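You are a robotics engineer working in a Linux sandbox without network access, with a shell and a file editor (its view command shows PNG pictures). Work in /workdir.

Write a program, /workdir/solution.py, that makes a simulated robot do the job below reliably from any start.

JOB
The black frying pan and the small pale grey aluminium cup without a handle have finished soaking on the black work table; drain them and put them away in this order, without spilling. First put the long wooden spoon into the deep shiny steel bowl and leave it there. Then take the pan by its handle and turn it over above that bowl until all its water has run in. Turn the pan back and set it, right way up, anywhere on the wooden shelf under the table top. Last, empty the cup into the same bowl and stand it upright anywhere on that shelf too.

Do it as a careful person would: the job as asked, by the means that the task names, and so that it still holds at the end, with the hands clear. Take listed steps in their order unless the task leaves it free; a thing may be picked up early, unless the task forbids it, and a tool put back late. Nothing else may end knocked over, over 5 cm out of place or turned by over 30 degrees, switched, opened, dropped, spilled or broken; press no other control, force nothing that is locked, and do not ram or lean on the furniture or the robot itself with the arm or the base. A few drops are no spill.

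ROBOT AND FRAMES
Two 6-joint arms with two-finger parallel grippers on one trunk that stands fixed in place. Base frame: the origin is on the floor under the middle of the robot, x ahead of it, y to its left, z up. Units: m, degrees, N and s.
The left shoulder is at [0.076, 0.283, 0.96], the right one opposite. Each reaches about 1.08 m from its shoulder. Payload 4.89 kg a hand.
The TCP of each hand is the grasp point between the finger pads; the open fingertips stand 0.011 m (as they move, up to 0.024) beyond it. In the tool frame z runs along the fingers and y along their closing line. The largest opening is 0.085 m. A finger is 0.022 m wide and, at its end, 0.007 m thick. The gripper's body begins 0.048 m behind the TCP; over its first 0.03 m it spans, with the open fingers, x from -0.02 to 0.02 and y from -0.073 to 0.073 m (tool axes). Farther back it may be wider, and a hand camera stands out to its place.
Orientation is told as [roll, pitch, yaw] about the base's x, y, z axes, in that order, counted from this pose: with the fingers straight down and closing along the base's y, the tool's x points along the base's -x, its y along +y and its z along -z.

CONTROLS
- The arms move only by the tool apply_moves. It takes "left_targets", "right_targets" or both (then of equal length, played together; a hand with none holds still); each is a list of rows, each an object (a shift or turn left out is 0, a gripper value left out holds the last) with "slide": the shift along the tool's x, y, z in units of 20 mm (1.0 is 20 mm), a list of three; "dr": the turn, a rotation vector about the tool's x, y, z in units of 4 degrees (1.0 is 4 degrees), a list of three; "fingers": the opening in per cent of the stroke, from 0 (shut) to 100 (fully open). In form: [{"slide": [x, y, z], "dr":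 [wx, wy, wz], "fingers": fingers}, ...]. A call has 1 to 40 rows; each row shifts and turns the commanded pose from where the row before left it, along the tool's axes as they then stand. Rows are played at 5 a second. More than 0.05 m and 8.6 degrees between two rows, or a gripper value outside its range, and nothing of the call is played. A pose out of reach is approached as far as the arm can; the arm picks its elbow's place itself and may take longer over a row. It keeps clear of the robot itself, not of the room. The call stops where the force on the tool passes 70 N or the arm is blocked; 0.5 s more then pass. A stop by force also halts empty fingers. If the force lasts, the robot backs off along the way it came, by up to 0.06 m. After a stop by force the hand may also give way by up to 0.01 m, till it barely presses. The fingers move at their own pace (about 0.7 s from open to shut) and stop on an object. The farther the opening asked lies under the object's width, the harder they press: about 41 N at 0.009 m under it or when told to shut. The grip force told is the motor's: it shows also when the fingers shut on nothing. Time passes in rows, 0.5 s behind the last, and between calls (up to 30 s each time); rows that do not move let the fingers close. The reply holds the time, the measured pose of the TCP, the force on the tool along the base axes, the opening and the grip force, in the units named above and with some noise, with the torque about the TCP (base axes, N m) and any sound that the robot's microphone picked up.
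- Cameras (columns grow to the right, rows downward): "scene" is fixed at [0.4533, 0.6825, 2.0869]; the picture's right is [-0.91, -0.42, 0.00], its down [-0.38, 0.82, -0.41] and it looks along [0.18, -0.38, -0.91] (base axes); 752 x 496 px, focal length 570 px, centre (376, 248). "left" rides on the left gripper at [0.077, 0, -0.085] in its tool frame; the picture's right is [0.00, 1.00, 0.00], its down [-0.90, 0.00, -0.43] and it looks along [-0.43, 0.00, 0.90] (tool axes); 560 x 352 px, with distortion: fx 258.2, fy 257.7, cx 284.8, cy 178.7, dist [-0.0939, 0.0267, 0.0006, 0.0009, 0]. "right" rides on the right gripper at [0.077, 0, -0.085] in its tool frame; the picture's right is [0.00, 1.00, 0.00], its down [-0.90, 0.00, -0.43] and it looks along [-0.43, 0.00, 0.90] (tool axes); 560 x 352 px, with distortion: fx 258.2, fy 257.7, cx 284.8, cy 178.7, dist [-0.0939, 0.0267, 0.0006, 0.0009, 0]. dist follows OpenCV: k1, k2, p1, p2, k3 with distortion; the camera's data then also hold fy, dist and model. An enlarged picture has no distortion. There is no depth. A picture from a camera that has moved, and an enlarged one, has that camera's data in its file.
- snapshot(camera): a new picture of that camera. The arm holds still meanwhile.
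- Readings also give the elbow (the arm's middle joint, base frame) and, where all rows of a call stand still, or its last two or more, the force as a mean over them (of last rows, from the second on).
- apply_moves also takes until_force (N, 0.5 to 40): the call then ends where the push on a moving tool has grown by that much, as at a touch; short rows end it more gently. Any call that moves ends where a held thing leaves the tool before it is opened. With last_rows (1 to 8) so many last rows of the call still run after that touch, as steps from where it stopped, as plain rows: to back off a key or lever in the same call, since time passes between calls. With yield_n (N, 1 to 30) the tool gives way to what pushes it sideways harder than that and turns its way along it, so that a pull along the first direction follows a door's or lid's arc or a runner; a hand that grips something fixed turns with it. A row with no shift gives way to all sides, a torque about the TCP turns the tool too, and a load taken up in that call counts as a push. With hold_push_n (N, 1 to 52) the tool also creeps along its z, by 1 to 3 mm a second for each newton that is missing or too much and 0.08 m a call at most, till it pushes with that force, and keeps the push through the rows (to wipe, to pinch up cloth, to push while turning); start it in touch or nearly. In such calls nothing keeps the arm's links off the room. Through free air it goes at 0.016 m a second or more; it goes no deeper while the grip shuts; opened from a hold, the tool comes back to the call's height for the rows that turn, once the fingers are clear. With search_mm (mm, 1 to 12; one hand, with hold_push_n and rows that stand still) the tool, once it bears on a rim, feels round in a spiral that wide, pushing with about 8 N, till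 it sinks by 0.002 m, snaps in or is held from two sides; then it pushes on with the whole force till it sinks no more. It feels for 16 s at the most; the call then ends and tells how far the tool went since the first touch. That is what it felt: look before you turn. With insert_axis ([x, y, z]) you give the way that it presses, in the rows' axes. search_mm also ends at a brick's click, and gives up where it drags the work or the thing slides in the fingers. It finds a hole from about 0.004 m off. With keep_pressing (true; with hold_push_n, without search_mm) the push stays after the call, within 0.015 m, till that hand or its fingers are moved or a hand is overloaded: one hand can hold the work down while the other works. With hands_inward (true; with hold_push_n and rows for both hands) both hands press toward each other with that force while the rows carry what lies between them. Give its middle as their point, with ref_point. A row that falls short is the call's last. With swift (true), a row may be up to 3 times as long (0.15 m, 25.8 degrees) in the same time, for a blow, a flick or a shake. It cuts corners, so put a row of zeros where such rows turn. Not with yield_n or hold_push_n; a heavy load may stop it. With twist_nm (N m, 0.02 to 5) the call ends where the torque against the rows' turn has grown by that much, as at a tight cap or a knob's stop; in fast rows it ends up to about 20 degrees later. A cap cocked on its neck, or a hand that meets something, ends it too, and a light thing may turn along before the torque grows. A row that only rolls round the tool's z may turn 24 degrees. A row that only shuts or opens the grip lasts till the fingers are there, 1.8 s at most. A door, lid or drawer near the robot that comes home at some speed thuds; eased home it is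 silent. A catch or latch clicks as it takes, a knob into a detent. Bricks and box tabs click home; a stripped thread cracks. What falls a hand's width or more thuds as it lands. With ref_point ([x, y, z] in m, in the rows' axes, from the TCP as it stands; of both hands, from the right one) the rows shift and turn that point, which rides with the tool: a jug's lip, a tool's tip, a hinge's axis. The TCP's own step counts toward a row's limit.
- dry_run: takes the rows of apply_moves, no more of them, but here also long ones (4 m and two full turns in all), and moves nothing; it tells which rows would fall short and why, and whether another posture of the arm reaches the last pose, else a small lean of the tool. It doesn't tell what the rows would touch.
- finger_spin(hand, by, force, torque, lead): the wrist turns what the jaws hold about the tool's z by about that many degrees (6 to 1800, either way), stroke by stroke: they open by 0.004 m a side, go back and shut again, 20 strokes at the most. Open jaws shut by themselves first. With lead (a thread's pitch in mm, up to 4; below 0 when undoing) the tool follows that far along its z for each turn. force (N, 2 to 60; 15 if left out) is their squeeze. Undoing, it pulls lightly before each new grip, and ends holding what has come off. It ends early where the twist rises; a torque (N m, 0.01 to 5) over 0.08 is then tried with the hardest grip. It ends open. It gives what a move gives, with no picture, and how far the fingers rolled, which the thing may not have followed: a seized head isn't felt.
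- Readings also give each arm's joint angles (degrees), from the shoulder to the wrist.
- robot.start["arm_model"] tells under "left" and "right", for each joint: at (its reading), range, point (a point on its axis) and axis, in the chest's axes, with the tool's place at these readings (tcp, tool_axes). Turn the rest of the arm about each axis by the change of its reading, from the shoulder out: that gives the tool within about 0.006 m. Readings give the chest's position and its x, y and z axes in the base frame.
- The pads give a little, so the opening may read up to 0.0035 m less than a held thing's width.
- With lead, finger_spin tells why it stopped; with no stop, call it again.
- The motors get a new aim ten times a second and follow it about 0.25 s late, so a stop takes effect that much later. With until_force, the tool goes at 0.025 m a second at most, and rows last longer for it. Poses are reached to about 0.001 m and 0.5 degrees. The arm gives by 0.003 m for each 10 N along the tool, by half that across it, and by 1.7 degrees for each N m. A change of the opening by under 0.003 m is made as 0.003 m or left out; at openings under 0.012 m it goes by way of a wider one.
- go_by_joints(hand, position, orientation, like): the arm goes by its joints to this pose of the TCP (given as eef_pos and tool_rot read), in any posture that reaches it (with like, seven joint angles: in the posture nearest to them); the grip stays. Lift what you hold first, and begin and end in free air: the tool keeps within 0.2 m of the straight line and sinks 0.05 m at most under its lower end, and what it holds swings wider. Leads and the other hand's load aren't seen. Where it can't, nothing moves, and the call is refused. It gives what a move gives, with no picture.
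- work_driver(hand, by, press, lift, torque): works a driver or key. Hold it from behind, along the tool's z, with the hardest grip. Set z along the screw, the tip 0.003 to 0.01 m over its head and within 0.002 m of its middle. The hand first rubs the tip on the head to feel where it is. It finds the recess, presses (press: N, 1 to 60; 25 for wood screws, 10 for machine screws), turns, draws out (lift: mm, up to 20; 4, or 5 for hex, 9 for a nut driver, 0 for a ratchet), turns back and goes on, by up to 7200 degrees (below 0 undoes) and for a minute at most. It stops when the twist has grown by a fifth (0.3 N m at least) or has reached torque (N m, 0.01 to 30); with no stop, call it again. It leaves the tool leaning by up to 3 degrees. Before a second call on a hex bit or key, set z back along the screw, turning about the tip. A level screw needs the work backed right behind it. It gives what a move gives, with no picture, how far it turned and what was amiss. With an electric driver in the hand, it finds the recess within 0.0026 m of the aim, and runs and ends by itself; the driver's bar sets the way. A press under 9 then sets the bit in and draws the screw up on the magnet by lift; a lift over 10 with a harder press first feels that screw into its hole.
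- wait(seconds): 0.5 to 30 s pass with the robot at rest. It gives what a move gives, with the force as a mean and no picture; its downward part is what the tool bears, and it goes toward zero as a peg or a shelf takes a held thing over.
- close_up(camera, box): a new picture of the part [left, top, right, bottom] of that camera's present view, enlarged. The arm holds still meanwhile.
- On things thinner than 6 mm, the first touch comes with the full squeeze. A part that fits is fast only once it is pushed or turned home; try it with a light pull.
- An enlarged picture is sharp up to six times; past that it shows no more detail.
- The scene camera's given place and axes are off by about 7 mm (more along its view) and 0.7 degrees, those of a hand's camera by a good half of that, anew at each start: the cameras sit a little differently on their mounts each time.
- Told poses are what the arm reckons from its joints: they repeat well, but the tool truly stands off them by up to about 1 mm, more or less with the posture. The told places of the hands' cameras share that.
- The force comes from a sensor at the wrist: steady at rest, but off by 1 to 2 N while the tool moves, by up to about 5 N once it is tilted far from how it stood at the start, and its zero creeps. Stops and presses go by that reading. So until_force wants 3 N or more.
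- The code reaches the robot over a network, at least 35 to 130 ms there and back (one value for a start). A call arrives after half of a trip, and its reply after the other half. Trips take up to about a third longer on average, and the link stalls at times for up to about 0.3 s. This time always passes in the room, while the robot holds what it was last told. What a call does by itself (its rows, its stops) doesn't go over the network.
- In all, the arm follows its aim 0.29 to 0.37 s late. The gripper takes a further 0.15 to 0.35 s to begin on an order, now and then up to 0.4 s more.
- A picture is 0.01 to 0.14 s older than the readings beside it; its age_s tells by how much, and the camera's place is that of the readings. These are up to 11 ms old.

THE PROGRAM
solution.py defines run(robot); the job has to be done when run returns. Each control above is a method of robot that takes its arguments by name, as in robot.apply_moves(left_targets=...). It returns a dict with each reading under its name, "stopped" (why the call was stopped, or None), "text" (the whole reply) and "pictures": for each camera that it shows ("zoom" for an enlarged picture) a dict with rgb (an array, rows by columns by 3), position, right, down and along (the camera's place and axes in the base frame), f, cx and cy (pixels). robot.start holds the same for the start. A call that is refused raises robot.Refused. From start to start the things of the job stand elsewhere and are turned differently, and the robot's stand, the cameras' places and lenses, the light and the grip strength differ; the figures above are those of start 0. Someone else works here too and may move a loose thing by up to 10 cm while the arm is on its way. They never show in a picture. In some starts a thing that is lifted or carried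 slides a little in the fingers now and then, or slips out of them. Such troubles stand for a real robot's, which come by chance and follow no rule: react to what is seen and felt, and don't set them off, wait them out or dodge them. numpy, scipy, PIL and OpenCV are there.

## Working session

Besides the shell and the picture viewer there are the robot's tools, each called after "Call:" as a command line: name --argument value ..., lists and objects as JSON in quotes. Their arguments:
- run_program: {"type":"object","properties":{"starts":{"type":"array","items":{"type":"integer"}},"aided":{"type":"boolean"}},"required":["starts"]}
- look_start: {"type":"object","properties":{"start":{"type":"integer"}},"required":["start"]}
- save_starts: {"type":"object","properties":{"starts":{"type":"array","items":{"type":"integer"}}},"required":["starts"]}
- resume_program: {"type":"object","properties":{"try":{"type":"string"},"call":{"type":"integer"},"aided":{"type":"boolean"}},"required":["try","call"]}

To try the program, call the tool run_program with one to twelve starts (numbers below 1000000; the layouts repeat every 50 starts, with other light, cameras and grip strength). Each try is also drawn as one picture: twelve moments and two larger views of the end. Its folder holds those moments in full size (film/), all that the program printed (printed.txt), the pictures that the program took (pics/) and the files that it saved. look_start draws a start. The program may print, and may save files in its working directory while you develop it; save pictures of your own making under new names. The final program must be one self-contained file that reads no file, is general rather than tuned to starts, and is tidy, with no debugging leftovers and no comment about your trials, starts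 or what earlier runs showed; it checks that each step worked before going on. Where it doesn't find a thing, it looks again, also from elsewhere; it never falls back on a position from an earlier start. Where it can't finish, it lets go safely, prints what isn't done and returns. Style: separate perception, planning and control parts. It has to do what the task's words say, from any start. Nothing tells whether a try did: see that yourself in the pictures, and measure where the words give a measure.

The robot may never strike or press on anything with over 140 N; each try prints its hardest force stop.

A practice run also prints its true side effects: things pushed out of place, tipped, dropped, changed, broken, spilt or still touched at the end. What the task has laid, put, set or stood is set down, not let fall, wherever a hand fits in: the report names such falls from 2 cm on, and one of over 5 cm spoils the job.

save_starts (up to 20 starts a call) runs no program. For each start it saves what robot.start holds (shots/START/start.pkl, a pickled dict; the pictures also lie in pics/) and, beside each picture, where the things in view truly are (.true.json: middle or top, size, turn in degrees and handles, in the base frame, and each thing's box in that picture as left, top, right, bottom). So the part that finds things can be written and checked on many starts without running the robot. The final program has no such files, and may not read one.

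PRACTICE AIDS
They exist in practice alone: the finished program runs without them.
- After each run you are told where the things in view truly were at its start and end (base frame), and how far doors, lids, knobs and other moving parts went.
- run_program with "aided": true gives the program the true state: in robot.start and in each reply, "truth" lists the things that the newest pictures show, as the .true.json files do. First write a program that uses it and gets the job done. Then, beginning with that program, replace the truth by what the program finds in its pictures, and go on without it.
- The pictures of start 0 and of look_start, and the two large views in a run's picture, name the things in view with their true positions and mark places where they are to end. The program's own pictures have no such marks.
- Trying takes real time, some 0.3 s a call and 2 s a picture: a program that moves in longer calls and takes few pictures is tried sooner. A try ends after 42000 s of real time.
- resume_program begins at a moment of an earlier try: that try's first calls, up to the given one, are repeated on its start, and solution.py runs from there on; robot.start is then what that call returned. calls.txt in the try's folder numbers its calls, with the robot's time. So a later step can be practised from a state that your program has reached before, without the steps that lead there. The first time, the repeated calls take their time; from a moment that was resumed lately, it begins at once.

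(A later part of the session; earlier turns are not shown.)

```bash
cd /workdir && cat src/d_plan.py
```

```text
# ================================================================================================
# Planning: grips and motions. A grip is the tool's pose in the frame of the thing it holds.
# ================================================================================================
NEEDED, AMPLE = 0.008, 0.04
STAND_OFF, OVER_HANDLE, OVER_SPOT = 0.07, 0.15, 0.04
# How far the corners of a path may shift and turn, relative to each other.
LEVEL, ANY_WAY = np.array([1, 1, 1, 200, 0, 0]), np.array([1, 1, 1, 200, 100, 100])
SPOON_BALANCE, SPOON_RISE, OVER_SPOON = 0.135, 0.14, 0.13
SPOON_LEAN, SPOON_REST = 50.0, 41.5
# By tilt: how high the lip must be over the bowl's rim for the vessel and the hands to clear it,
# and after how many seconds each tilt is reached, so that the water runs in a thin, even stream.
LIP_OVER_BOWL = {PAN: PchipInterpolator((0, 20, 40, 90, 140), (0.076, 0.052, 0.03, 0.028, 0.04)),
                 CUP: PchipInterpolator((0, 45, 60, 90, 140), (0.1, 0.07, 0.062, 0.048, 0.048))}
TILT_TIMES = {PAN: ((0, 10, 20, 26, 36, 60, 140), (0, 1.8, 5, 6.6, 8.4, 11, 17)),
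              CUP: ((0, 20, 50, 85, 140), (0, 1.4, 3.4, 5.6, 8.2))}


def least(margins, only=None):
    return min(room.min() for parts, room in margins.items() if only is None or only in parts)


def easing(margins):
    """A row for each kind of margin along a way. A tight start doesn't count against the way out of it."""
    rows = np.array(list(margins.values()))
    return rows + np.maximum(0.012 - rows[:, :1], 0) * np.maximum(np.linspace(1, -3, rows.shape[1]), 0)


def best(what, options, margin, cost=lambda option: 0.0, needed=NEEDED, ample=AMPLE):
    """The option that leaves most room, up to an ample margin, at least cost."""
    chosen, score = None, -np.inf
    for option in sorted(options, key=cost):
        if ample - cost(option) <= score:
            break
        room = margin(option)
        if room >= needed and min(room, ample) - cost(option) > score:
            chosen, score = option, min(room, ample) - cost(option)
    if chosen is None:
        raise Trouble(f'there is no room to {what}')
    return chosen


def eased(what, sketches, freedom, margins):
    """The corners of a way that leaves room: the most promising sketch, with its inner corners shifted as needed."""
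    def rooms(corners):
        return easing(margins(corners))

    def lack(corners):
        return np.maximum(AMPLE - rooms(corners), 0).ravel()

    def roomy(corners, wanted):
        """Whether the way leaves this much, as far as its ends allow."""
        rows = rooms(corners)
        fractions = np.linspace(0, 1, rows.shape[1])
        ends = np.minimum(rows[:, :1] + 0.06 * fractions, rows[:, -1:] + 0.06 * fractions[::-1])
        return rows.min() > NEEDED and np.all(rows > np.minimum(wanted, np.minimum(ends, rows[:, [0, -1]].max(1)[:, None]) - 0.003))

    def shifted(values, corners):
        return corners + np.pad(values.reshape(len(corners) - 2, -1) * freedom, ((1, 1), (0, 0)))
    results = []
    for corners in sorted(np.array(sketches, float), key=lambda corners: np.sum(lack(corners) ** 2))[:3]:
        if not roomy(corners, 0.032):
            values = least_squares(lambda values: np.r_[lack(shifted(values, corners)) ** 1.5, 0.004 * values],
                                   np.zeros(corners[1:-1].size), x_scale=0.05, max_nfev=20, ftol=0.01).x
            corners = shifted(values, corners)
        if roomy(corners, 0.022):
            return corners
        results.append(corners)
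    return best(what, results, lambda corners: rooms(corners).min(), lambda corners: np.sum(lack(corners) ** 2))


def spoon_grips(spoon):
    """From above at its point of balance, so that it has no urge to swing, with the fingertips clear of the table."""
    tools = [spoon @ shift(SPOON_BALANCE) @ turn(Y, lean) @ turn(Z, flip) @ FINGERS_DOWN @ shift(z=-0.006)
             for lean, flip in product((25, 10), (180, 0))]
    return [inverse(spoon) @ tool @ shift(z=min(0, place(tool)[2] - TABLE_TOP - 0.028)) for tool in tools]


def pan_pinch(lean):
    """From above on the handle. It can't bear the pan, but slides and turns it on the table."""
    return shift(*handle_point(0.18)) @ turn(Y, -lean) @ turn(Z, 180) @ FINGERS_DOWN


def handle_grip(reach, slant, roll):
    handle = shift(*handle_point(reach)) @ turn(Y, -HANDLE_SLOPE)
    return handle @ turn(X, roll) @ turn(Z, slant) @ turn(Y, -90) @ turn(Z, -90) @ shift(z=-0.005)


# The left jaws shut from above and below near the pan, the right ones from both sides at the handle's end.
PAN_GRIPS = {LEFT: handle_grip(0.175, -70, 0), RIGHT: handle_grip(0.297, 25, 90)}
# From the side, camera on top, where the cup's wall is steep and still narrow enough for the jaws.
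CUP_GRIP = shift(z=0.045 - CUP.height) @ turn(Y, -75) @ turn(Z, 180) @ FINGERS_DOWN @ shift(z=-0.005)


def cup_pinch(angle, flip):
    """From above on the cup's wall."""
    return turn(Z, angle) @ shift(CUP.radius - 0.002) @ turn(Y, 7) @ turn(Z, 90 + flip) @ FINGERS_DOWN @ shift(z=0.004)


def looking(target, distance, way, dip, roll=180.0):
    """Tool pose whose camera has the target in the part of its picture that the fingers leave free."""
    camera = shift(*target) @ turn(Z, way - 90) @ turn(X, -90 - dip) @ shift(z=-distance) @ turn(Z, roll) @ turn(X, -9)
    return camera @ inverse(CAMERA)


def spoon_in_bowl(bowl, angle, lean):
    """The spoon with its tip just over the bowl's bottom."""
    return shift(*place(bowl)) @ turn(Z, angle) @ shift(-0.032, 0, 0.012 - BOWL.height) @ turn(Y, -lean)


def pan_in_hands(pan, hands_then, hands_now):
    """Where the pan is now, by how the line through both hands has shifted and turned since they gripped it."""
    carried = hands_now[LEFT] @ inverse(hands_then[LEFT])
    pivot = place(hands_now[LEFT])
    twist = np.cross(unit(place(carried @ hands_then[RIGHT]) - pivot), unit(place(hands_now[RIGHT]) - pivot))
    return shift(*pivot) @ spin(twist) @ shift(*-pivot) @ carried @ pan


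@dataclass(frozen=True)
class Pour:
    """A vessel's turn about its lip, which stays low over the bowl's middle."""
    vessel: Vessel
    lip: float       # the way from the lip to the vessel's middle, counted from its heading
    first: float     # its heading while level
    last: float      # its heading from a tilt of 120 degrees on
    tilt: float      # the farthest tilt

    def poses(self, bowl, tilts):
        tilts = np.asarray(tilts, float)
        way = np.interp(tilts, (0, 120), (self.first, self.last)) + self.lip
        lip = shift(*place(bowl)) @ turn(Z, way) @ shift(0.005, 0, LIP_OVER_BOWL[self.vessel](tilts))
        return lip @ turn(Y, -tilts) @ shift(self.vessel.radius) @ turn(Z, -self.lip)

    def tilts(self, rate):
        """The tilts at this many steps a second, with a gentle start and end."""
        angles, times = TILT_TIMES[self.vessel]
        tilts = PchipInterpolator(times, angles)(np.arange(0, np.interp(self.tilt, angles, times), 1 / rate))
        return gaussian_filter1d(np.r_[[0.0] * 3, tilts, [self.tilt] * 5], 1.5, mode='nearest')


class Planner:
    """Chooses among ways to do each step by the room that they leave."""

    def __init__(self, start, hands):
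        self.arms = {side: ArmModel(start, side) for side in BOTH}
        self.room = Room(self.arms, hands)
        self.hands, self.edge, self.shelf = hands, None, None

    @contextmanager
    def wrist_flipped(self):
        """Plan for the left arm's other posture, in which its camera stays on top of a level hand."""
        before, self.arms[LEFT].flipped = self.arms[LEFT].flipped, True
        try:
            yield
        finally:
            self.arms[LEFT].flipped = before

    def carrying_margins(self, vessel, grips, poses, ignore=(), load_ignores=()):
        return self.room.margins({side: poses @ grip for side, grip in grips.items()},
                                 carry_points(poses, outline(vessel)), (vessel.name, *ignore), load_ignores)

    def transit(self, side, goal, load=None, ignore=()):
        """Motion in which the joints turn evenly: over the things or round the table's edge, and well clear of the other arm."""
        arm, start = self.arms[side], self.hands[side]

        def margins(corners):
            poses = arm.tool_poses(sampled(curve(corners), 30))
            rooms = self.room.margins({side: poses}, None if load is None else carry_points(poses, load), ignore)
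            return {**rooms, BOTH: 0.4 * rooms[BOTH] + 0.004}
        ways = [[moved(start, rise * Z), moved(goal, rise * Z)] for rise in (0.0, 0.1, 0.2)]
        if min(place(start)[2], place(goal)[2]) < TABLE_TOP:
            ways += [[moved(pose, [self.edge - 0.12 - place(pose)[0], aside, 0.05]) for pose in (start, goal)]
                     for aside in (0.0, 0.2, -0.2)]
        sketches = [[arm.joints(pose[None])[0] for pose in (start, *way, goal)] for way in ways]
        line = curve(eased(f'move the {side} arm', sketches, 150.0, margins))
        return {side: lambda fractions: arm.tool_poses(line(fractions))}

    def viewpoints(self, side, target, distance, dips=(75, 55)):
        """Poses to look at a place from, the nearest first and each from another side."""
        arm = self.arms[side]
        now, rated = arm.joints(self.hands[side][None]), []
        for way, dip, roll in product(range(-90, 91, 30), dips, range(0, 360, 45)):
            pose = looking(target, distance, way, dip, roll)[None]
            sight = np.linspace(place(pose[0] @ CAMERA), target, 20)
            if self.room.margin({side: pose}) > 0.025 and self.room.obstacles['table'](sight).min() > 0.01:
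                rated.append((np.linalg.norm(arm.joints(pose) - now) + 2 * abs(dip - dips[0]), way, pose[0]))
        while rated:
            _, way, pose = min(rated, key=lambda entry: entry[0])
            rated = [entry for entry in rated if abs(entry[1] - way) > 45]
            yield pose

    def lookout(self, bowl):
        """Pose from which the right hand watches the bowl, out of the left arm's way."""
        def pose(option):
            return looking(place(bowl) - 0.05 * Y, *option)
        return pose(best('watch the bowl', product((0.58, 0.68), (75, 60), (44, 36), (180, 135, 225)),
                         lambda option: self.room.margin({RIGHT: pose(option)[None]}),
                         lambda option: 0.02 * option[0] - 1e-4 * (option[1] + option[2] - abs(option[3] - 180) / 9)))

    def route(self, what, vessel, grips, sketches, freedom, load_ignores):
        """Path of a carried vessel."""
        return rounded(eased(what, sketches, freedom, lambda corners: self.carrying_margins(
            vessel, grips, sampled(rounded(corners), 6 * len(corners)), (), load_ignores)))

    def pour_margins(self, pour, grips, bowl):
        poses = pour.poses(bowl, np.linspace(0, pour.tilt, 12))
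        if pour.vessel is PAN:
            poses = np.concatenate([[moved(poses[0], OVER_SPOON * Z)], poses])
        with self.wrist_flipped():
            return self.carrying_margins(pour.vessel, grips, poses, ('pan',), ('bowl',))

    def pan_pour(self, grips, bowl):
        """The lip lies between the pan's nose and its side; the nearer the nose, the less the grips bear."""
        options = [Pour(PAN, *values) for values in product((46, 53, 60), (232, 240, 248), (280, 290, 300), (132, 120, 105))]
        return best('turn the pan over', options, lambda pour: least(self.pour_margins(pour, grips, bowl)),
                    lambda pour: pour.lip * 6e-4 - pour.tilt * 4e-4 + (pour.last - pour.first) * 5e-5, 0.012, 0.02)

    def spoon_place(self, spoon, grips, places):
        """One of the grips, and the way that the spoon is to lean in the bowl: out of the pan's way and not over the cup."""
        bowl, free = places[BOWL], {}
        pour, (pinch, slide) = self.pan_pour(PAN_GRIPS, bowl), self.pan_slide(places)
        for angle in np.arange(20.0, 91, 10):
            self.room.add_spoon(spoon_in_bowl(bowl, angle, SPOON_REST))
            rooms = self.pour_margins(pour, PAN_GRIPS, bowl), self.sliding_margins(pinch, slide), self.lifting_margins(slide([1])[0])
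            free[angle] = min(*(least(margins, 'spoon') for margins in rooms),
                              0.01 + self.room.obstacles['spoon'](place(places[CUP]) + 0.1 * Z) / 4)
        del self.room.obstacles['spoon']

        def margin(option):
            ends, grip = (spoon, spoon_in_bowl(bowl, option[1], SPOON_LEAN)), grips[option[0]]
            poses = np.array([spoon @ grip @ shift(z=-SPOON_RISE),
                              *(moved(end, rise * Z) @ grip for end in ends for rise in (0, SPOON_RISE))])
            return min(self.room.margin({LEFT: poses}, ignore=('pan', 'bowl', 'table', 'low things')), free[option[1]])
        number, angle = best('lean the spoon in the bowl', product(range(len(grips)), free), margin,
                             lambda option: abs(option[1] - 50) * 1e-4 + option[0] * 2e-3, ample=0.025)
        return grips[number], angle

    def lifting_margins(self, pan):
        """Room for both hands to come at the handle of a pan that stands here, and to raise it."""
        poses = shift(z=np.array([0, 0.05, 0.1, 0.15])) @ pan
        moves = {side: np.concatenate([[pan @ grip @ shift(z=-STAND_OFF)], poses @ grip]) for side, grip in PAN_GRIPS.items()}
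        with self.wrist_flipped():
            return self.room.margins(moves, carry_points(np.concatenate([[pan], poses]), outline(PAN)), ('pan',), ('table',))

    def sliding_margins(self, pinch, path):
        return self.carrying_margins(PAN, {LEFT: pinch}, sampled(path, 20), ('low things',), ('table', 'tall things'))

    def pan_slide(self, places):
        """Grip and path to slide the pan clear of the bowl and the cup and turn its handle out over the table's edge."""
        start = corner(places[PAN], -70)
        x, clear = self.edge + PAN.foot_radius - 0.01, max(place(places[vessel])[1] + vessel.radius for vessel in (BOWL, CUP))

        def at(y, angle):
            return np.array([x, y, start[2], angle, 0, 0])

        def goal_margin(goal):
            margins = self.lifting_margins(rounded([goal, goal])([0])[0])
            return min(least(margins), least(margins, 'load') - 0.02)
        goals = [at(clear + PAN.radius + gap, angle) for gap in np.arange(0.03, 0.35, 0.04) for angle in range(-145, -109, 5)]
        turning = max(start[1], clear + HANDLE_END + 0.04) if start[3] > -110 else start[1]
        goal = best('turn the pan', goals, goal_margin, lambda goal: abs(goal[1] - turning) * 0.03)
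        way = turning - start[1]
        path = rounded([start, at(start[1] + 0.1 * way, start[3]), at(start[1] + 0.5 * way, start[3] - 12),
                        at(turning, min(start[3] - 45, -45)), at(turning, -110), goal] if start[3] > -90 else [start, goal])

        def lean_margin(lean):
            above = places[PAN] @ pan_pinch(lean) @ shift(z=-OVER_HANDLE)
            return min(easing(self.sliding_margins(pan_pinch(lean), path)).min(),
                       least(self.room.margins({LEFT: above[None]}), 'joints'))
        lean = best('slide the pan', (11, 20, 30, 40, 0), lean_margin, lambda lean: abs(lean - 11) * 1e-3, 0.004, 0.025)
        return pan_pinch(lean), path

    def pan_to_bowl(self, grips, start, goal):
        """Level path from just over the table to a place high over the goal, passing above the spoon."""
        start, goal = corner(start, 240), corner(goal, 240)
        up = np.r_[start[:2], goal[2], start[3:]]
        return self.route('carry the pan to the bowl', PAN, grips, [[start, (start + 3 * up) / 4, (up + goal) / 2, goal]],
                          LEVEL, ('table',))

    def shelf_spot(self, vessel, grips, headings):
        """Where the vessel is to stand on the shelf, as a corner."""
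        def margin(spot):
            poses = sampled(rounded([spot, spot + [0, 0, 0.04, 0, 0, 0], spot + [-0.1, 0, 0.05, 0, 0, 0]]), 3)
            leaving = {side: poses[:1] @ grip @ shift(z=-STAND_OFF) for side, grip in grips.items()}
            return min(least(self.carrying_margins(vessel, grips, poses, (), ('shelf',))),
                       self.room.margin(leaving, ignore=(vessel.name,)))
        x = self.shelf.front + vessel.foot_radius + (0.025 if vessel is PAN else 0.045)
        spots = [np.array([x, y, SHELF_TOP + vessel.height, angle, 0, 0]) for angle in headings
                 for y in np.arange(self.shelf.right + vessel.radius, self.shelf.left - vessel.radius, 0.025)]
        return best(f'stand the {vessel.name} on the shelf', spots, margin, lambda spot: 0.003 * spot[1], 0.004)

    def shelf_route(self, vessel, grips, start, spot, gates, freedom):
        """Path from over the bowl through one of the gates before the table's edge to just over the spot on the shelf."""
        start, goal = corner(start, spot[3]), spot + [0, 0, OVER_SPOT, 0, 0, 0]
        heights = (start[2], TABLE_TOP + 0.03, TABLE_TOP - 0.14)
        sketches = [[start, *(np.insert(gate, 2, z) for z in heights), goal + [-0.2, 0, 0.15, 0, 0, 0],
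                     goal + [-0.08, 0, 0.03, 0, 0, 0], goal] for gate in gates]
        return self.route(f'bring the {vessel.name} to the shelf', vessel, grips, sketches, freedom, ())

    def pan_to_shelf(self, grips, start):
        spot = self.shelf_spot(PAN, grips, np.arange(200.0, 236, 5))
        gates = [(self.edge - 0.19, y, angle, -10, -10) for y, angle in ((0.15, 230), (0.3, 245), (0.4, 260), (0.5, 275))]
        return self.shelf_route(PAN, grips, start, spot, gates, ANY_WAY)

    def cup_to_shelf(self, grips, start):
        spot = self.shelf_spot(CUP, grips, np.arange(-45.0, 46, 15))
        gates = [(self.edge - 0.11, y, angle, 0, 0) for y, angle in product((-0.1, 0.1, 0.3, 0.6, 0.8), (-60, -20, 20, 60))]
        return self.shelf_route(CUP, grips, start, spot, gates, LEVEL)

    def cup_approach(self, cup):
        """The heading from which the hand has most room to come at the cup, and that room."""
        def margin(angle):
            grasp = shift(*place(cup)) @ turn(Z, angle) @ CUP_GRIP
            poses = np.array([moved(grasp @ shift(z=-0.11), 0.06 * Z), grasp @ shift(z=-0.06), grasp, moved(grasp, 0.1 * Z)])
            return min(AMPLE, self.room.margin({LEFT: poses}, ignore=('cup', 'table')))
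        with self.wrist_flipped():
            angle = max(np.arange(-80.0, 81, 10), key=lambda angle: margin(angle) - abs(angle) * 5e-5)
            return angle, margin(angle)

    def cup_fetch(self, cup, bowl):
        """Pinch for a cup that the hand can't come at from the side, and a place near the table's edge where it can."""
        def spot_margin(spot):
            return min(self.cup_approach(spot)[1], self.room.distance(carry_points(spot, outline(CUP)), ('table', 'cup')) - 0.03)

        def pinch_margin(pinch):
            poses = np.array([moved(pose, rise * Z) for pose in (cup, spot) for rise in (0, 0.12)]) @ pinch
            return self.room.margin({LEFT: poses}, ignore=('cup', 'low things'))
        spots = [shift(self.edge + 0.1, place(bowl)[1] + aside, place(cup)[2]) @ turn(Z, heading(cup))
                 for aside in (-0.2, -0.26, 0.2, 0.26, 0.32)]
        spot = best('stand the cup in the open', spots, spot_margin, lambda spot: 0.02 * difference(cup, spot)[0])
        return best('pinch the cup', [cup_pinch(*option) for option in product(range(0, 360, 30), (0, 180))], pinch_margin), spot

    def cup_pour(self, grips, start, bowl):
        pours = [Pour(CUP, lip, angle, angle, 125) for lip in (-90, 90) for angle in np.arange(-60.0, 61, 15)]
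        return best('empty the cup', pours, lambda pour: least(self.pour_margins(pour, grips, bowl)),
                    lambda pour: abs(pour.first - heading(start)) * 5e-5
                    + 0.05 * difference(start, pour.poses(bowl, [0])[0])[0], 0.005, 0.02)

    def cup_route(self, grips, start, goal):
        """Level path over the things on the table."""
        start, goal, height = corner(start), corner(goal, heading(start)), TABLE_TOP + BOWL.height + CUP.height + 0.03
        up, over = (np.r_[end[:2], height, end[3:]] for end in (start, goal))
        sketches = [[start, up, (up + over) / 2 - [back, 0, 0, 0, 0, 0], over, goal] for back in (0.0, 0.12)]
        return self.route('carry the cup', CUP, grips, sketches, LEVEL, ('table',))
```

```bash
cd /workdir && cat src/e_control.py
```

```text
# ================================================================================================
# Control
# ================================================================================================
@dataclass(frozen=True)
class Pace:
    """Top speed (m/s), top rate of turn (degrees/s) and the time taken to reach them."""
    speed: float
    turning: float
    ramp: float


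BRISK = Pace(0.22, 38, 0.5)
CAREFUL = Pace(0.07, 20, 0.6)
CARRYING = Pace(0.2, 30, 0.9)
STEADY = Pace(0.08, 12, 2.0)
SLIDING = Pace(0.04, 12, 1.6)
CREEPING = Pace(0.012, 4, 1.2)
ROWS_PER_SECOND, ROWS_PER_CALL = 5, 40


def timed(motion, pace):
    """Cut a motion into runs of poses, one for each call, that start and end gently."""
    fractions = np.linspace(0, 1, 200)
    sizes = [np.linalg.norm(part, axis=1) / top for path in motion.values()
             for part, top in zip(steps(path(fractions)), (pace.speed, pace.turning))]
    clock = np.r_[0, np.cumsum(np.max(sizes, axis=0) + 1e-6)]
    calls = int(np.ceil(clock[-1] / (ROWS_PER_CALL / ROWS_PER_SECOND - pace.ramp)))
    share = clock[-1] / calls
    ramp = min(pace.ramp, np.sqrt(share * pace.ramp))
    count = min(ROWS_PER_CALL, int(np.ceil((max(share, ramp) + ramp) * ROWS_PER_SECOND)))
    time = (np.arange(count) + 0.5) / ROWS_PER_SECOND
    progress = np.cumsum(np.sin(np.pi / 2 * np.minimum(1, np.minimum(time, time[::-1]) / ramp)) ** 2)
    runs = [np.interp((call + progress / progress[-1]) * share, clock, fractions) for call in range(calls)]
    return [{side: path(run) for side, path in motion.items()} for run in runs]


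class Control:
    """Both arms with their grippers. Aims are the poses that the hands were last told."""

    def __init__(self, robot):
        self.robot, self.reading = robot, robot.start
        self.aims = {side: self.pose(side) for side in BOTH}
        self.loaded, self.way_back = (), []

    def read(self, side, name):
        return np.array(self.reading[f'{side}_{name}'])

    def pose(self, side):
        pose = shift(*self.read(side, 'eef_pos'))
        pose[:3, :3] = Rotation.from_euler('xyz', self.read(side, 'tool_rot'), degrees=True).as_matrix()
        return pose @ FINGERS_DOWN

    def play(self, moves, opening=None, **options):
        """One row for each pose; tells whether all were played. A loaded arm sags, so its rows start from its aim."""
        targets, sags, paths = {}, {}, {}
        for side, poses in moves.items():
            start = self.aims[side] if side in self.loaded else self.pose(side)
            sags[side], paths[side] = inverse(self.pose(side)) @ start, np.concatenate([[start], poses])
            rows = [{'slide': (a / 0.02).tolist(), 'dr': (b / 4).tolist()} for a, b in zip(*steps(paths[side]))]
            if opening is not None:
                rows[0]['fingers'] = 100 * opening / STROKE
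            targets[f'{side}_targets'] = rows
        self.reading = self.robot.apply_moves(**targets, **options)
        for side, poses in moves.items():
            self.aims[side] = self.pose(side) @ sags[side] if self.reading['stopped'] else poses[-1]
        if set(moves) == set(self.loaded):
            played = np.argmin(sum(np.abs(path - self.aims[side]).sum((1, 2)) for side, path in paths.items()))
            self.way_back.append({side: path[:played][::-1] for side, path in paths.items()})
        return not self.reading['stopped']

    def play_all(self, moves, opening=None):
        for first in range(0, max(map(len, moves.values())), ROWS_PER_CALL):
            if not self.play({side: poses[first:first + ROWS_PER_CALL] for side, poses in moves.items()}, opening):
                raise Trouble(self.reading['stopped'])
        for side in moves:
            distance, angle = difference(self.aims[side], self.pose(side))
            if distance > 0.025 or angle > 7:
                self.aims[side] = self.pose(side)
                raise Trouble(f'the {side} arm fell short of its goal')

    def follow(self, motion, pace, opening=None):
        for moves in timed(motion, pace):
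            self.play_all(moves, opening)

    def go(self, goals, pace, opening=None):
        self.follow({side: straight(self.aims[side], goal) for side, goal in goals.items()}, pace, opening)

    def go_by_joints(self, side, goal, joints):
        angles = Rotation.from_matrix((goal @ FINGERS_DOWN)[:3, :3]).as_euler('xyz', degrees=True)
        self.reading = self.robot.go_by_joints(hand=side, position=place(goal).tolist(),
                                               orientation=angles.tolist(), like=np.insert(joints, 2, 0).tolist())
        self.aims[side] = self.pose(side)
        if self.reading['stopped']:
            raise Trouble(self.reading['stopped'])

    def flipped(self, side):
        return bool(self.read(side, 'joint angles')[5] < 0)

    def feel_towards(self, goals, force):
        """Go slowly until the push has grown by this force; tells whether it did."""
        count = int(max(difference(self.aims[side], goal)[0] for side, goal in goals.items()) / 0.004) + 2
        moves = {side: sampled(straight(self.aims[side], goal), count)[1:] for side, goal in goals.items()}
        return not self.play(moves, until_force=force)

    def lower_to_touch(self, depth, force):
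        return self.feel_towards({side: moved(self.aims[side], -depth * Z) for side in self.loaded}, force)

    def go_back(self):
        """Take what is held back along the way that it came."""
        for moves in self.way_back[::-1]:
            self.play_all(moves)

    def set_opening(self, sides, opening):
        rows = [{'fingers': 100 * opening / STROKE}]
        self.reading = self.robot.apply_moves(**{f'{side}_targets': rows for side in sides})

    def grip(self, sides):
        """Shut the jaws, one hand after the other."""
        self.loaded, self.way_back = sides, []
        for side in sides:
            self.set_opening([side], 0.0)

    def release(self, opening):
        sides, self.loaded = self.loaded, ()
        self.set_opening(sides, opening)

    def holds(self, side, widths):
        return widths[0] < self.read(side, 'opening') < widths[1] and self.read(side, 'grasp_force') > 5

    def weight(self):
        """The downward force on the loaded hands."""
        return -sum(self.read(side, 'wrist_force')[2] for side in self.loaded)

    def wait(self, seconds):
        self.reading = self.robot.wait(seconds=seconds)


class Cameras:
    """Takes pictures, and makes up for how each camera sits off its told place."""

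    def __init__(self, robot, control):
        self.robot, self.control = robot, control
        self.errors = {}
        self.whole_scene = View(robot.start['pictures'][SCENE])

    def hand(self, side):
        picture = self.robot.snapshot(camera=side)['pictures'][side]
        opening = self.control.read(side, 'opening')
        if side not in self.errors:
            self.errors[side] = mount_error(HandView(picture, np.eye(4), opening))
        return HandView(picture, self.errors[side], opening)

    def scene(self, target):
        """The scene camera's enlarged picture round a place, or None where that is out of its sight."""
        size = np.array(self.whole_scene.rgb.shape[1::-1])
        middle = self.whole_scene.pixels(target)
        if not (np.all(middle > 0) and np.all(middle < size)):
            return None
        half = np.minimum(self.whole_scene.scale(target) * np.array([0.45, 0.3]), size / 2)
        middle = np.clip(middle, half, size - half)
        box = np.r_[middle - half, middle + half].round().astype(int).tolist()
        return View(self.robot.close_up(camera=SCENE, box=box)['pictures']['zoom'], self.errors[SCENE])

    def view(self, camera, target):
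        return self.scene(target) if camera == SCENE else self.hand(camera)
```

```bash
cd /workdir && cat src/f_job.py
```

```text
# ================================================================================================
# The job
# ================================================================================================
# The range of openings that each hand reads while it has a proper hold.
SPOON_HOLD, CUP_HOLD, WALL_HOLD = {LEFT: (0.006, 0.018)}, {LEFT: (0.05, 0.083)}, {LEFT: (-0.005, 0.01)}
PINCH_HOLD, PAN_HOLD = {LEFT: (0.017, 0.03)}, {RIGHT: (0.02, 0.036), LEFT: (0.013, 0.026)}
# How wide the jaws come at a thing and leave it.
WALL_OPENING, HANDLE_OPENING, PINCH_OPENING = 0.03, 0.046, 0.055
TRIES, NEAR = 4, 0.45


class Job:
    """The steps of the job. A step that meets trouble lets go, and is begun again with a new look."""

    def __init__(self, robot):
        self.robot, self.control = robot, Control(robot)
        self.cameras = Cameras(robot, self.control)
        self.planner = Planner(robot.start, self.control.aims)
        self.room, self.aims = self.planner.room, self.control.aims
        self.places, self.scene_places, self.spoon_heading = {}, {}, None
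        self.load, self.hold, self.grips, self.engaged = None, {}, {}, {}

    def attempt(self, step):
        for _ in range(TRIES):
            try:
                step()
                return True
            except (Trouble, self.robot.Refused) as trouble:
                print(f'Trouble: {trouble}')
                self.recover()
        return False

    def recover(self):
        """Put back what is still held, and take the hands clear."""
        for action in (self.put_back, self.let_go):
            try:
                action()
            except (Trouble, self.robot.Refused) as trouble:
                print(f'Trouble: {trouble}')

    def put_back(self):
        if self.control.loaded and any(self.control.holds(side, widths) for side, widths in self.hold.items()):
            try:
                self.control.go_back()
            finally:
                self.control.lower_to_touch(0.01, 3)

    # --- Looking ---------------------------------------------------------------------------------
    def note(self, thing, pose):
        self.places[thing] = pose
        if thing is not SPOON:
            self.room.add_vessel(thing, pose)
        if thing is BOWL and self.spoon_heading is not None:
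            self.room.add_spoon(spoon_in_bowl(pose, self.spoon_heading, SPOON_REST))

    def on_table(self, vessel):
        return place(self.places[vessel])[2] > TABLE_TOP

    def sees(self, vessel, *cameras):
        """Whether one of these cameras shows the vessel. A distant look only corrects its place where it has moved."""
        known = self.places[vessel]
        for camera in cameras:
            view = self.cameras.view(camera, place(known))
            if view is None:
                continue
            if self.load in (PAN, CUP):
                view.hide(carry_points(self.held(), body(self.load)))
            pose = find_vessel([view], vessel, known)
            if pose is None:
                continue
            earlier = [known]
            if camera == SCENE:
                earlier.append(self.scene_places.get(vessel, known))
                self.scene_places[vessel] = pose
            if np.linalg.norm(view.eye - place(pose)) < NEAR or all(displacement(vessel, it, pose) > MOVED for it in earlier):
                self.note(vessel, pose)
            return True
        return False

    def has_moved(self, vessel, *cameras):
        known = self.places[vessel]
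        return self.sees(vessel, *cameras) and displacement(vessel, known, self.places[vessel]) > MOVED

    def confirm(self, vessel, camera):
        known = self.places[vessel]
        if not self.sees(vessel, camera) or displacement(vessel, known, self.places[vessel]) > MOVED:
            raise Trouble(f'the {vessel.name} is not where it was')

    def looks(self, side, target, distance, dips=(75, 55)):
        """Take a hand's camera to one viewpoint after the other."""
        for pose in islice(self.planner.viewpoints(side, target, distance, dips), 3):
            self.fly(side, pose, STROKE)
            yield

    def find(self, vessel, side, distance=0.36, dips=(75, 55)):
        middle = place(self.places[vessel] @ shift(0.05 if vessel is PAN else 0.0))
        if not any(self.sees(vessel, side) for _ in self.looks(side, middle, distance, dips)):
            raise Trouble(f'the {vessel.name} is not to be seen')

    def watch_bowl(self):
        """Post the right hand where it sees the bowl."""
        self.fly(RIGHT, self.planner.lookout(self.places[BOWL]), STROKE)
        if not self.sees(BOWL, RIGHT, SCENE):
            self.find(BOWL, RIGHT)
            self.fly(RIGHT, self.planner.lookout(self.places[BOWL]))

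    # --- Handling --------------------------------------------------------------------------------
    def fly(self, side, goal, opening=None, ignore=()):
        if max(np.divide(difference(self.aims[side], goal), (0.002, 1))) > 1:
            self.control.follow(self.planner.transit(side, goal, ignore=ignore), BRISK, opening)

    def set_wrist(self, flipped):
        """Change the left arm's posture, high up before the table."""
        arm = self.planner.arms[LEFT]
        poses = {False: shift(self.planner.edge - 0.07, 0.45, 1.3) @ FINGERS_DOWN,
                 True: shift(self.planner.edge - 0.02, 0.4, 1.25) @ turn(Z, -15) @ CUP_GRIP}
        arm.flipped = self.control.flipped(LEFT)
        if arm.flipped != flipped:
            self.fly(LEFT, poses[arm.flipped])
            arm.flipped = flipped
            self.control.go_by_joints(LEFT, poses[flipped], arm.joints(poses[flipped][None])[0])
            if self.control.flipped(LEFT) != flipped:
                raise Trouble('the left wrist did not turn over')

    def take(self, thing, pose, grips, hold, opening):
        """Feel the last stretch towards the thing at this pose, and grip it."""
        self.engaged = {side: opening for side in grips}
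        if self.control.feel_towards({side: pose @ grip for side, grip in grips.items()}, 6):
            raise Trouble('a hand met something on its way')
        if hold is PAN_HOLD:
            self.control.set_opening(BOTH, 0.034)
        self.load, self.hold, self.grips = thing, hold, dict(grips)
        self.control.grip(tuple(hold))
        self.check_hold()

    def check_hold(self):
        for side, widths in self.hold.items():
            if not self.control.holds(side, widths):
                raise Trouble(f'the {side} hand has no proper hold')

    def held(self):
        """The pose of what is held."""
        return self.aims[LEFT] @ inverse(self.grips[LEFT])

    def carry(self, path, pace):
        self.control.follow(holding(path, self.grips), pace)
        self.check_hold()

    def carry_to(self, goal, pace):
        self.carry(straight(self.held(), goal), pace)

    def let_go(self, distance=STAND_OFF):
        """Open, keep in mind where the thing was left or lost, and back off."""
        engaged, load, self.engaged, self.load = self.engaged, self.load, {}, None
        if load is not None:
            self.note(load, self.held() if load is SPOON else standing(load, self.held()))
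            self.control.release(max(engaged.values()))
        if engaged:
            self.control.go({side: self.aims[side] @ shift(z=-distance) for side in engaged}, CAREFUL)

    def pour(self, pour):
        """Turn the held vessel over, let it run dry and turn it back."""
        bowl, steps_so_far = self.places[BOWL], len(self.control.way_back)
        poses = pour.poses(bowl, pour.tilts(ROWS_PER_SECOND))
        self.control.play_all({side: poses @ grip for side, grip in self.grips.items()})
        self.check_hold()
        self.control.wait(1.5)
        self.carry(lambda fractions: pour.poses(bowl, pour.tilt * (1 - fractions)), CARRYING)
        del self.control.way_back[steps_so_far:]

    def set_down(self, distance):
        """Lower the vessel from over its spot till it is borne, and let go."""
        self.carry_to(moved(standing(self.load, self.held()), 0.02 * Z), CAREFUL)
        if not self.control.lower_to_touch(0.05, 5 if self.load is PAN else 3):
            raise Trouble(f'the {self.load.name} found nothing to stand on')
        if self.load is PAN:
            self.control.lower_to_touch(0.004, 5)
        self.let_go(distance)

    # --- Steps -----------------------------------------------------------------------------------
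    def survey(self):
        """Find the table's edge, the vessels and the spoon, looking down with both hands."""
        for number, (x, ys) in enumerate(((0.55, (0.5, -0.03)), (0.5, (0.7, -0.15)), (0.55, (0.25, -0.3)))):
            self.control.go({side: shift(x, y, 1.3) @ FINGERS_DOWN for side, y in zip(BOTH, ys)}, BRISK, STROKE)
            views = [self.cameras.hand(side) for side in BOTH]
            self.planner.edge = self.planner.edge or find_table_edge(views[0])
            if self.planner.edge is None:
                continue
            middle, reach = (self.planner.edge + 0.14, np.mean(ys)), (0.135, 0.75)
            for thing in {PAN, BOWL, CUP, SPOON} - set(self.places):
                pose = (find_lying_spoon(views, middle, reach) if thing is SPOON
                        else find_vessel(views, thing, shift(*middle, TABLE_TOP + thing.height), reach))
                if pose is not None:
                    self.note(thing, pose)
            if len(self.places) == 4:
                self.cameras.errors[SCENE] = aim_error(self.cameras.whole_scene, self.places)
                return self.room.add_table(self.planner.edge)
        raise Trouble('not all things are to be seen')

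    def survey_shelf(self):
        """Find the free part of the shelf, looking under the table's edge."""
        self.watch_bowl()
        for aside in (0.1, -0.1, 0.25):
            eye = shift(self.planner.edge - 0.14, place(self.places[PAN])[1] + aside, TABLE_TOP - 0.01)
            self.fly(LEFT, eye @ turn(Y, -20) @ FINGERS_DOWN)
            self.planner.shelf = find_shelf(self.cameras.hand(LEFT))
            if self.planner.shelf is not None:
                return self.room.add_shelf(self.planner.shelf)
        raise Trouble('the shelf is not to be seen')

    def find_spoon(self):
        """The views that show the spoon lying about; none where it is in the bowl."""
        middle = place(self.places[SPOON] @ shift(SPOON_LENGTH / 2)) * (1, 1, 0) + (TABLE_TOP + PAN.height) * Z
        for _ in self.looks(LEFT, middle, 0.4):
            views = [self.cameras.hand(LEFT)]
            if self.sees_spoon_in_bowl(views):
                return []
            spoon = find_lying_spoon(views, middle, 0.25)
            if spoon is not None:
                self.note(SPOON, spoon)
                return views
        raise Trouble('the spoon is not to be seen')

    def sees_spoon_in_bowl(self, views):
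        spoon = find_spoon_in_bowl(views, self.places[BOWL])
        if spoon is not None:
            self.spoon_heading = heading(spoon)
            self.note(BOWL, self.places[BOWL])
        return spoon is not None

    def put_spoon_into_bowl(self):
        self.set_wrist(False)
        self.sees(BOWL, RIGHT, SCENE)
        views = self.find_spoon()
        if views:
            self.lower_spoon_into_bowl(self.pick_spoon(views))
            self.let_go(0.1)
            if not self.sees_spoon_in_bowl([self.cameras.hand(LEFT)]) and self.find_spoon():
                raise Trouble('the spoon is not in the bowl')

    def pick_spoon(self, views):
        """Come down on the spoon, looking again on the way, and lift it. Tells which way it is to lean in the bowl."""
        spoon = self.places[SPOON]
        grip, angle = self.planner.spoon_place(spoon, spoon_grips(spoon), self.places)
        self.fly(LEFT, spoon @ grip @ shift(z=-SPOON_RISE), HANDLE_OPENING, ('low things',))
        for stand_off in (0.05, None):
            views.append(self.cameras.hand(LEFT))
            seen = fit_spoon(views[-1:], spoon[None])
            if seen is None or difference(seen @ grip, spoon @ grip)[0] > 2 * MOVED:
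                raise Trouble('the spoon is not where it was')
            agreed = fit_spoon(views, seen[None])
            spoon = seen if agreed is None else agreed
            if stand_off:
                self.engaged = {LEFT: HANDLE_OPENING}
                self.control.go({LEFT: spoon @ grip @ shift(z=-stand_off)}, CAREFUL)
        self.take(SPOON, spoon, {LEFT: grip}, SPOON_HOLD, HANDLE_OPENING)
        self.carry_to(moved(spoon, SPOON_RISE * Z), CARRYING)
        return angle

    def lower_spoon_into_bowl(self, angle):
        for _ in range(TRIES):
            goal = spoon_in_bowl(self.places[BOWL], angle, SPOON_LEAN)
            load = carry_points(inverse(self.grips[LEFT]), np.outer(np.linspace(0, SPOON_LENGTH, 8), X))
            self.control.follow(self.planner.transit(LEFT, moved(goal, SPOON_RISE * Z) @ self.grips[LEFT], load), CARRYING)
            self.check_hold()
            if not self.has_moved(BOWL, RIGHT, SCENE):
                self.carry_to(moved(goal, 0.03 * Z), CAREFUL)
                self.control.lower_to_touch(0.045, 3)
                if not self.has_moved(BOWL, RIGHT, SCENE):
                    return self.check_hold()
                self.carry_to(moved(goal, SPOON_RISE * Z), CAREFUL)
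            _, angle = self.planner.spoon_place(self.places[SPOON], [self.grips[LEFT]], self.places)
        raise Trouble('the bowl does not stay in its place')

    def turn_pan(self):
        """Slide the pan round on the table till both hands have room at its handle."""
        self.set_wrist(False)
        self.watch_bowl()
        for _ in range(TRIES):
            self.find(PAN, LEFT)
            for vessel in (BOWL, CUP):
                self.sees(vessel, RIGHT, SCENE)
            if least(self.planner.lifting_margins(self.places[PAN])) > 0.006:
                return
            grip, _ = self.planner.pan_slide(self.places)
            self.fly(LEFT, self.places[PAN] @ grip @ shift(z=-OVER_HANDLE), PINCH_OPENING, ('low things',))
            self.confirm(PAN, LEFT)
            self.control.go({LEFT: self.places[PAN] @ grip @ shift(z=-0.05)}, CAREFUL)
            self.take(PAN, self.places[PAN], {LEFT: grip}, PINCH_HOLD, PINCH_OPENING)
            self.carry(self.planner.pan_slide(self.places)[1], SLIDING)
            self.let_go(0.1)
        raise Trouble('the pan does not come within reach of both hands')

    def lift_pan(self):
        """Grip the handle with both hands and raise the pan. Gives a function that makes up for the arms' give."""
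        pan = self.places[PAN]
        self.set_wrist(True)
        for side, grip in PAN_GRIPS.items():
            self.fly(side, pan @ grip @ shift(z=-STAND_OFF), HANDLE_OPENING)
        if self.has_moved(PAN, SCENE):
            raise Trouble('the pan is not where it was')
        self.take(PAN, pan, PAN_GRIPS, PAN_HOLD, HANDLE_OPENING)
        gripped, unladen = {side: self.control.pose(side) for side in BOTH}, self.control.weight()

        def level_up():
            now = pan_in_hands(pan, gripped, {side: self.control.pose(side) for side in BOTH})
            self.grips = {side: inverse(now) @ self.aims[side] for side in BOTH}
        pivot = shift(*handle_point(0.175))
        self.carry_to(moved(pan, 0.025 * Z) @ pivot @ turn(Y, 2.5) @ inverse(pivot), CREEPING)
        if self.control.weight() - unladen < 3:
            raise Trouble('the pan has not come up')
        level_up()
        self.carry_to(moved(pan, 0.035 * Z), CREEPING)
        return level_up

    def drain_pan(self, level_up):
        self.sees(BOWL, SCENE)
        for _ in range(TRIES):
            pour = self.planner.pan_pour(self.grips, self.places[BOWL])
            start = pour.poses(self.places[BOWL], [0])[0]
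            self.carry(self.planner.pan_to_bowl(self.grips, self.held(), moved(start, OVER_SPOON * Z)), STEADY)
            if not self.has_moved(BOWL, SCENE, RIGHT):
                level_up()
                self.carry_to(start, STEADY)
                if not self.has_moved(BOWL, SCENE):
                    self.pour(pour)
                    level_up()
                    return self.carry_to(moved(start, 0.04 * Z), CAREFUL)
        raise Trouble('the bowl does not stay in its place')

    def drain_and_shelve_pan(self):
        if self.on_table(PAN):
            self.turn_pan()
            self.drain_pan(self.lift_pan())
            self.carry(self.planner.pan_to_shelf(self.grips, self.held()), CARRYING)
            self.set_down(STAND_OFF)
        self.find(PAN, RIGHT, 0.5, (35, 45, 25))

    def fetch_cup(self):
        """Take the cup by its wall and stand it where the hand can come at it from the side."""
        self.set_wrist(False)
        self.find(CUP, LEFT)
        grip, spot = self.planner.cup_fetch(self.places[CUP], self.places[BOWL])
        self.fly(LEFT, self.places[CUP] @ grip @ shift(z=-0.11), WALL_OPENING, ('low things',))
        self.confirm(CUP, LEFT)
        self.control.go({LEFT: self.places[CUP] @ grip @ shift(z=-0.04)}, CAREFUL)
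        self.take(CUP, self.places[CUP], {LEFT: grip}, WALL_HOLD, WALL_OPENING)
        self.carry(self.planner.cup_route(self.grips, self.held(), moved(spot, OVER_SPOT * Z)), STEADY)
        self.set_down(0.1)
        self.confirm(CUP, LEFT)

    def lift_cup(self):
        self.watch_bowl()
        if not self.sees(CUP, SCENE, RIGHT):
            self.find(CUP, RIGHT)
            self.watch_bowl()
        if self.planner.cup_approach(self.places[CUP])[1] < 0.012:
            self.fetch_cup()
        self.set_wrist(True)
        facing = turn(Z, self.planner.cup_approach(self.places[CUP])[0])

        def cup():
            return shift(*place(self.places[CUP])) @ facing
        self.fly(LEFT, moved(cup() @ CUP_GRIP @ shift(z=-0.11), 0.06 * Z), STROKE)
        self.confirm(CUP, LEFT)
        self.engaged = {LEFT: STROKE}
        self.control.go({LEFT: cup() @ CUP_GRIP @ shift(z=-0.06)}, CAREFUL)
        self.confirm(CUP, LEFT)
        self.take(CUP, cup(), {LEFT: CUP_GRIP}, CUP_HOLD, STROKE)
        self.carry_to(moved(cup(), 0.03 * Z), STEADY)

    def look_at_cup_in_hand(self):
        self.grips[LEFT] = cup_grip_now(self.cameras.hand(LEFT), self.aims[LEFT], self.grips[LEFT])

    def drain_cup(self):
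        self.look_at_cup_in_hand()
        for _ in range(TRIES):
            pour = self.planner.cup_pour(self.grips, self.held(), self.places[BOWL])
            start = pour.poses(self.places[BOWL], [0])[0]
            self.carry(self.planner.cup_route(self.grips, self.held(), start), STEADY)
            self.look_at_cup_in_hand()
            if not self.has_moved(BOWL, RIGHT, SCENE):
                self.carry_to(start, STEADY)
                return self.pour(pour)
        raise Trouble('the bowl does not stay in its place')

    def drain_and_shelve_cup(self):
        if self.on_table(CUP):
            self.lift_cup()
            self.drain_cup()
            self.carry(self.planner.cup_to_shelf(self.grips, self.held()), CARRYING)
            self.look_at_cup_in_hand()
            self.set_down(0.1)
        if not self.sees(CUP, LEFT):
            self.find(CUP, LEFT, 0.35, (30, 40))


def run(robot):
    job = Job(robot)
    steps_in_order = (('find the things', job.survey), ('find the shelf', job.survey_shelf),
                      ('put the spoon into the bowl', job.put_spoon_into_bowl),
                      ('drain the pan and set it on the shelf', job.drain_and_shelve_pan),
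                      ('empty the cup and stand it on the shelf', job.drain_and_shelve_cup))
    for number, (_, step) in enumerate(steps_in_order):
        if not job.attempt(step):
            print('Not done: ' + '; '.join(name for name, _ in steps_in_order[number:]))
            return
    print('Done: the spoon is in the bowl, and the pan and the cup stand drained on the shelf.')
```

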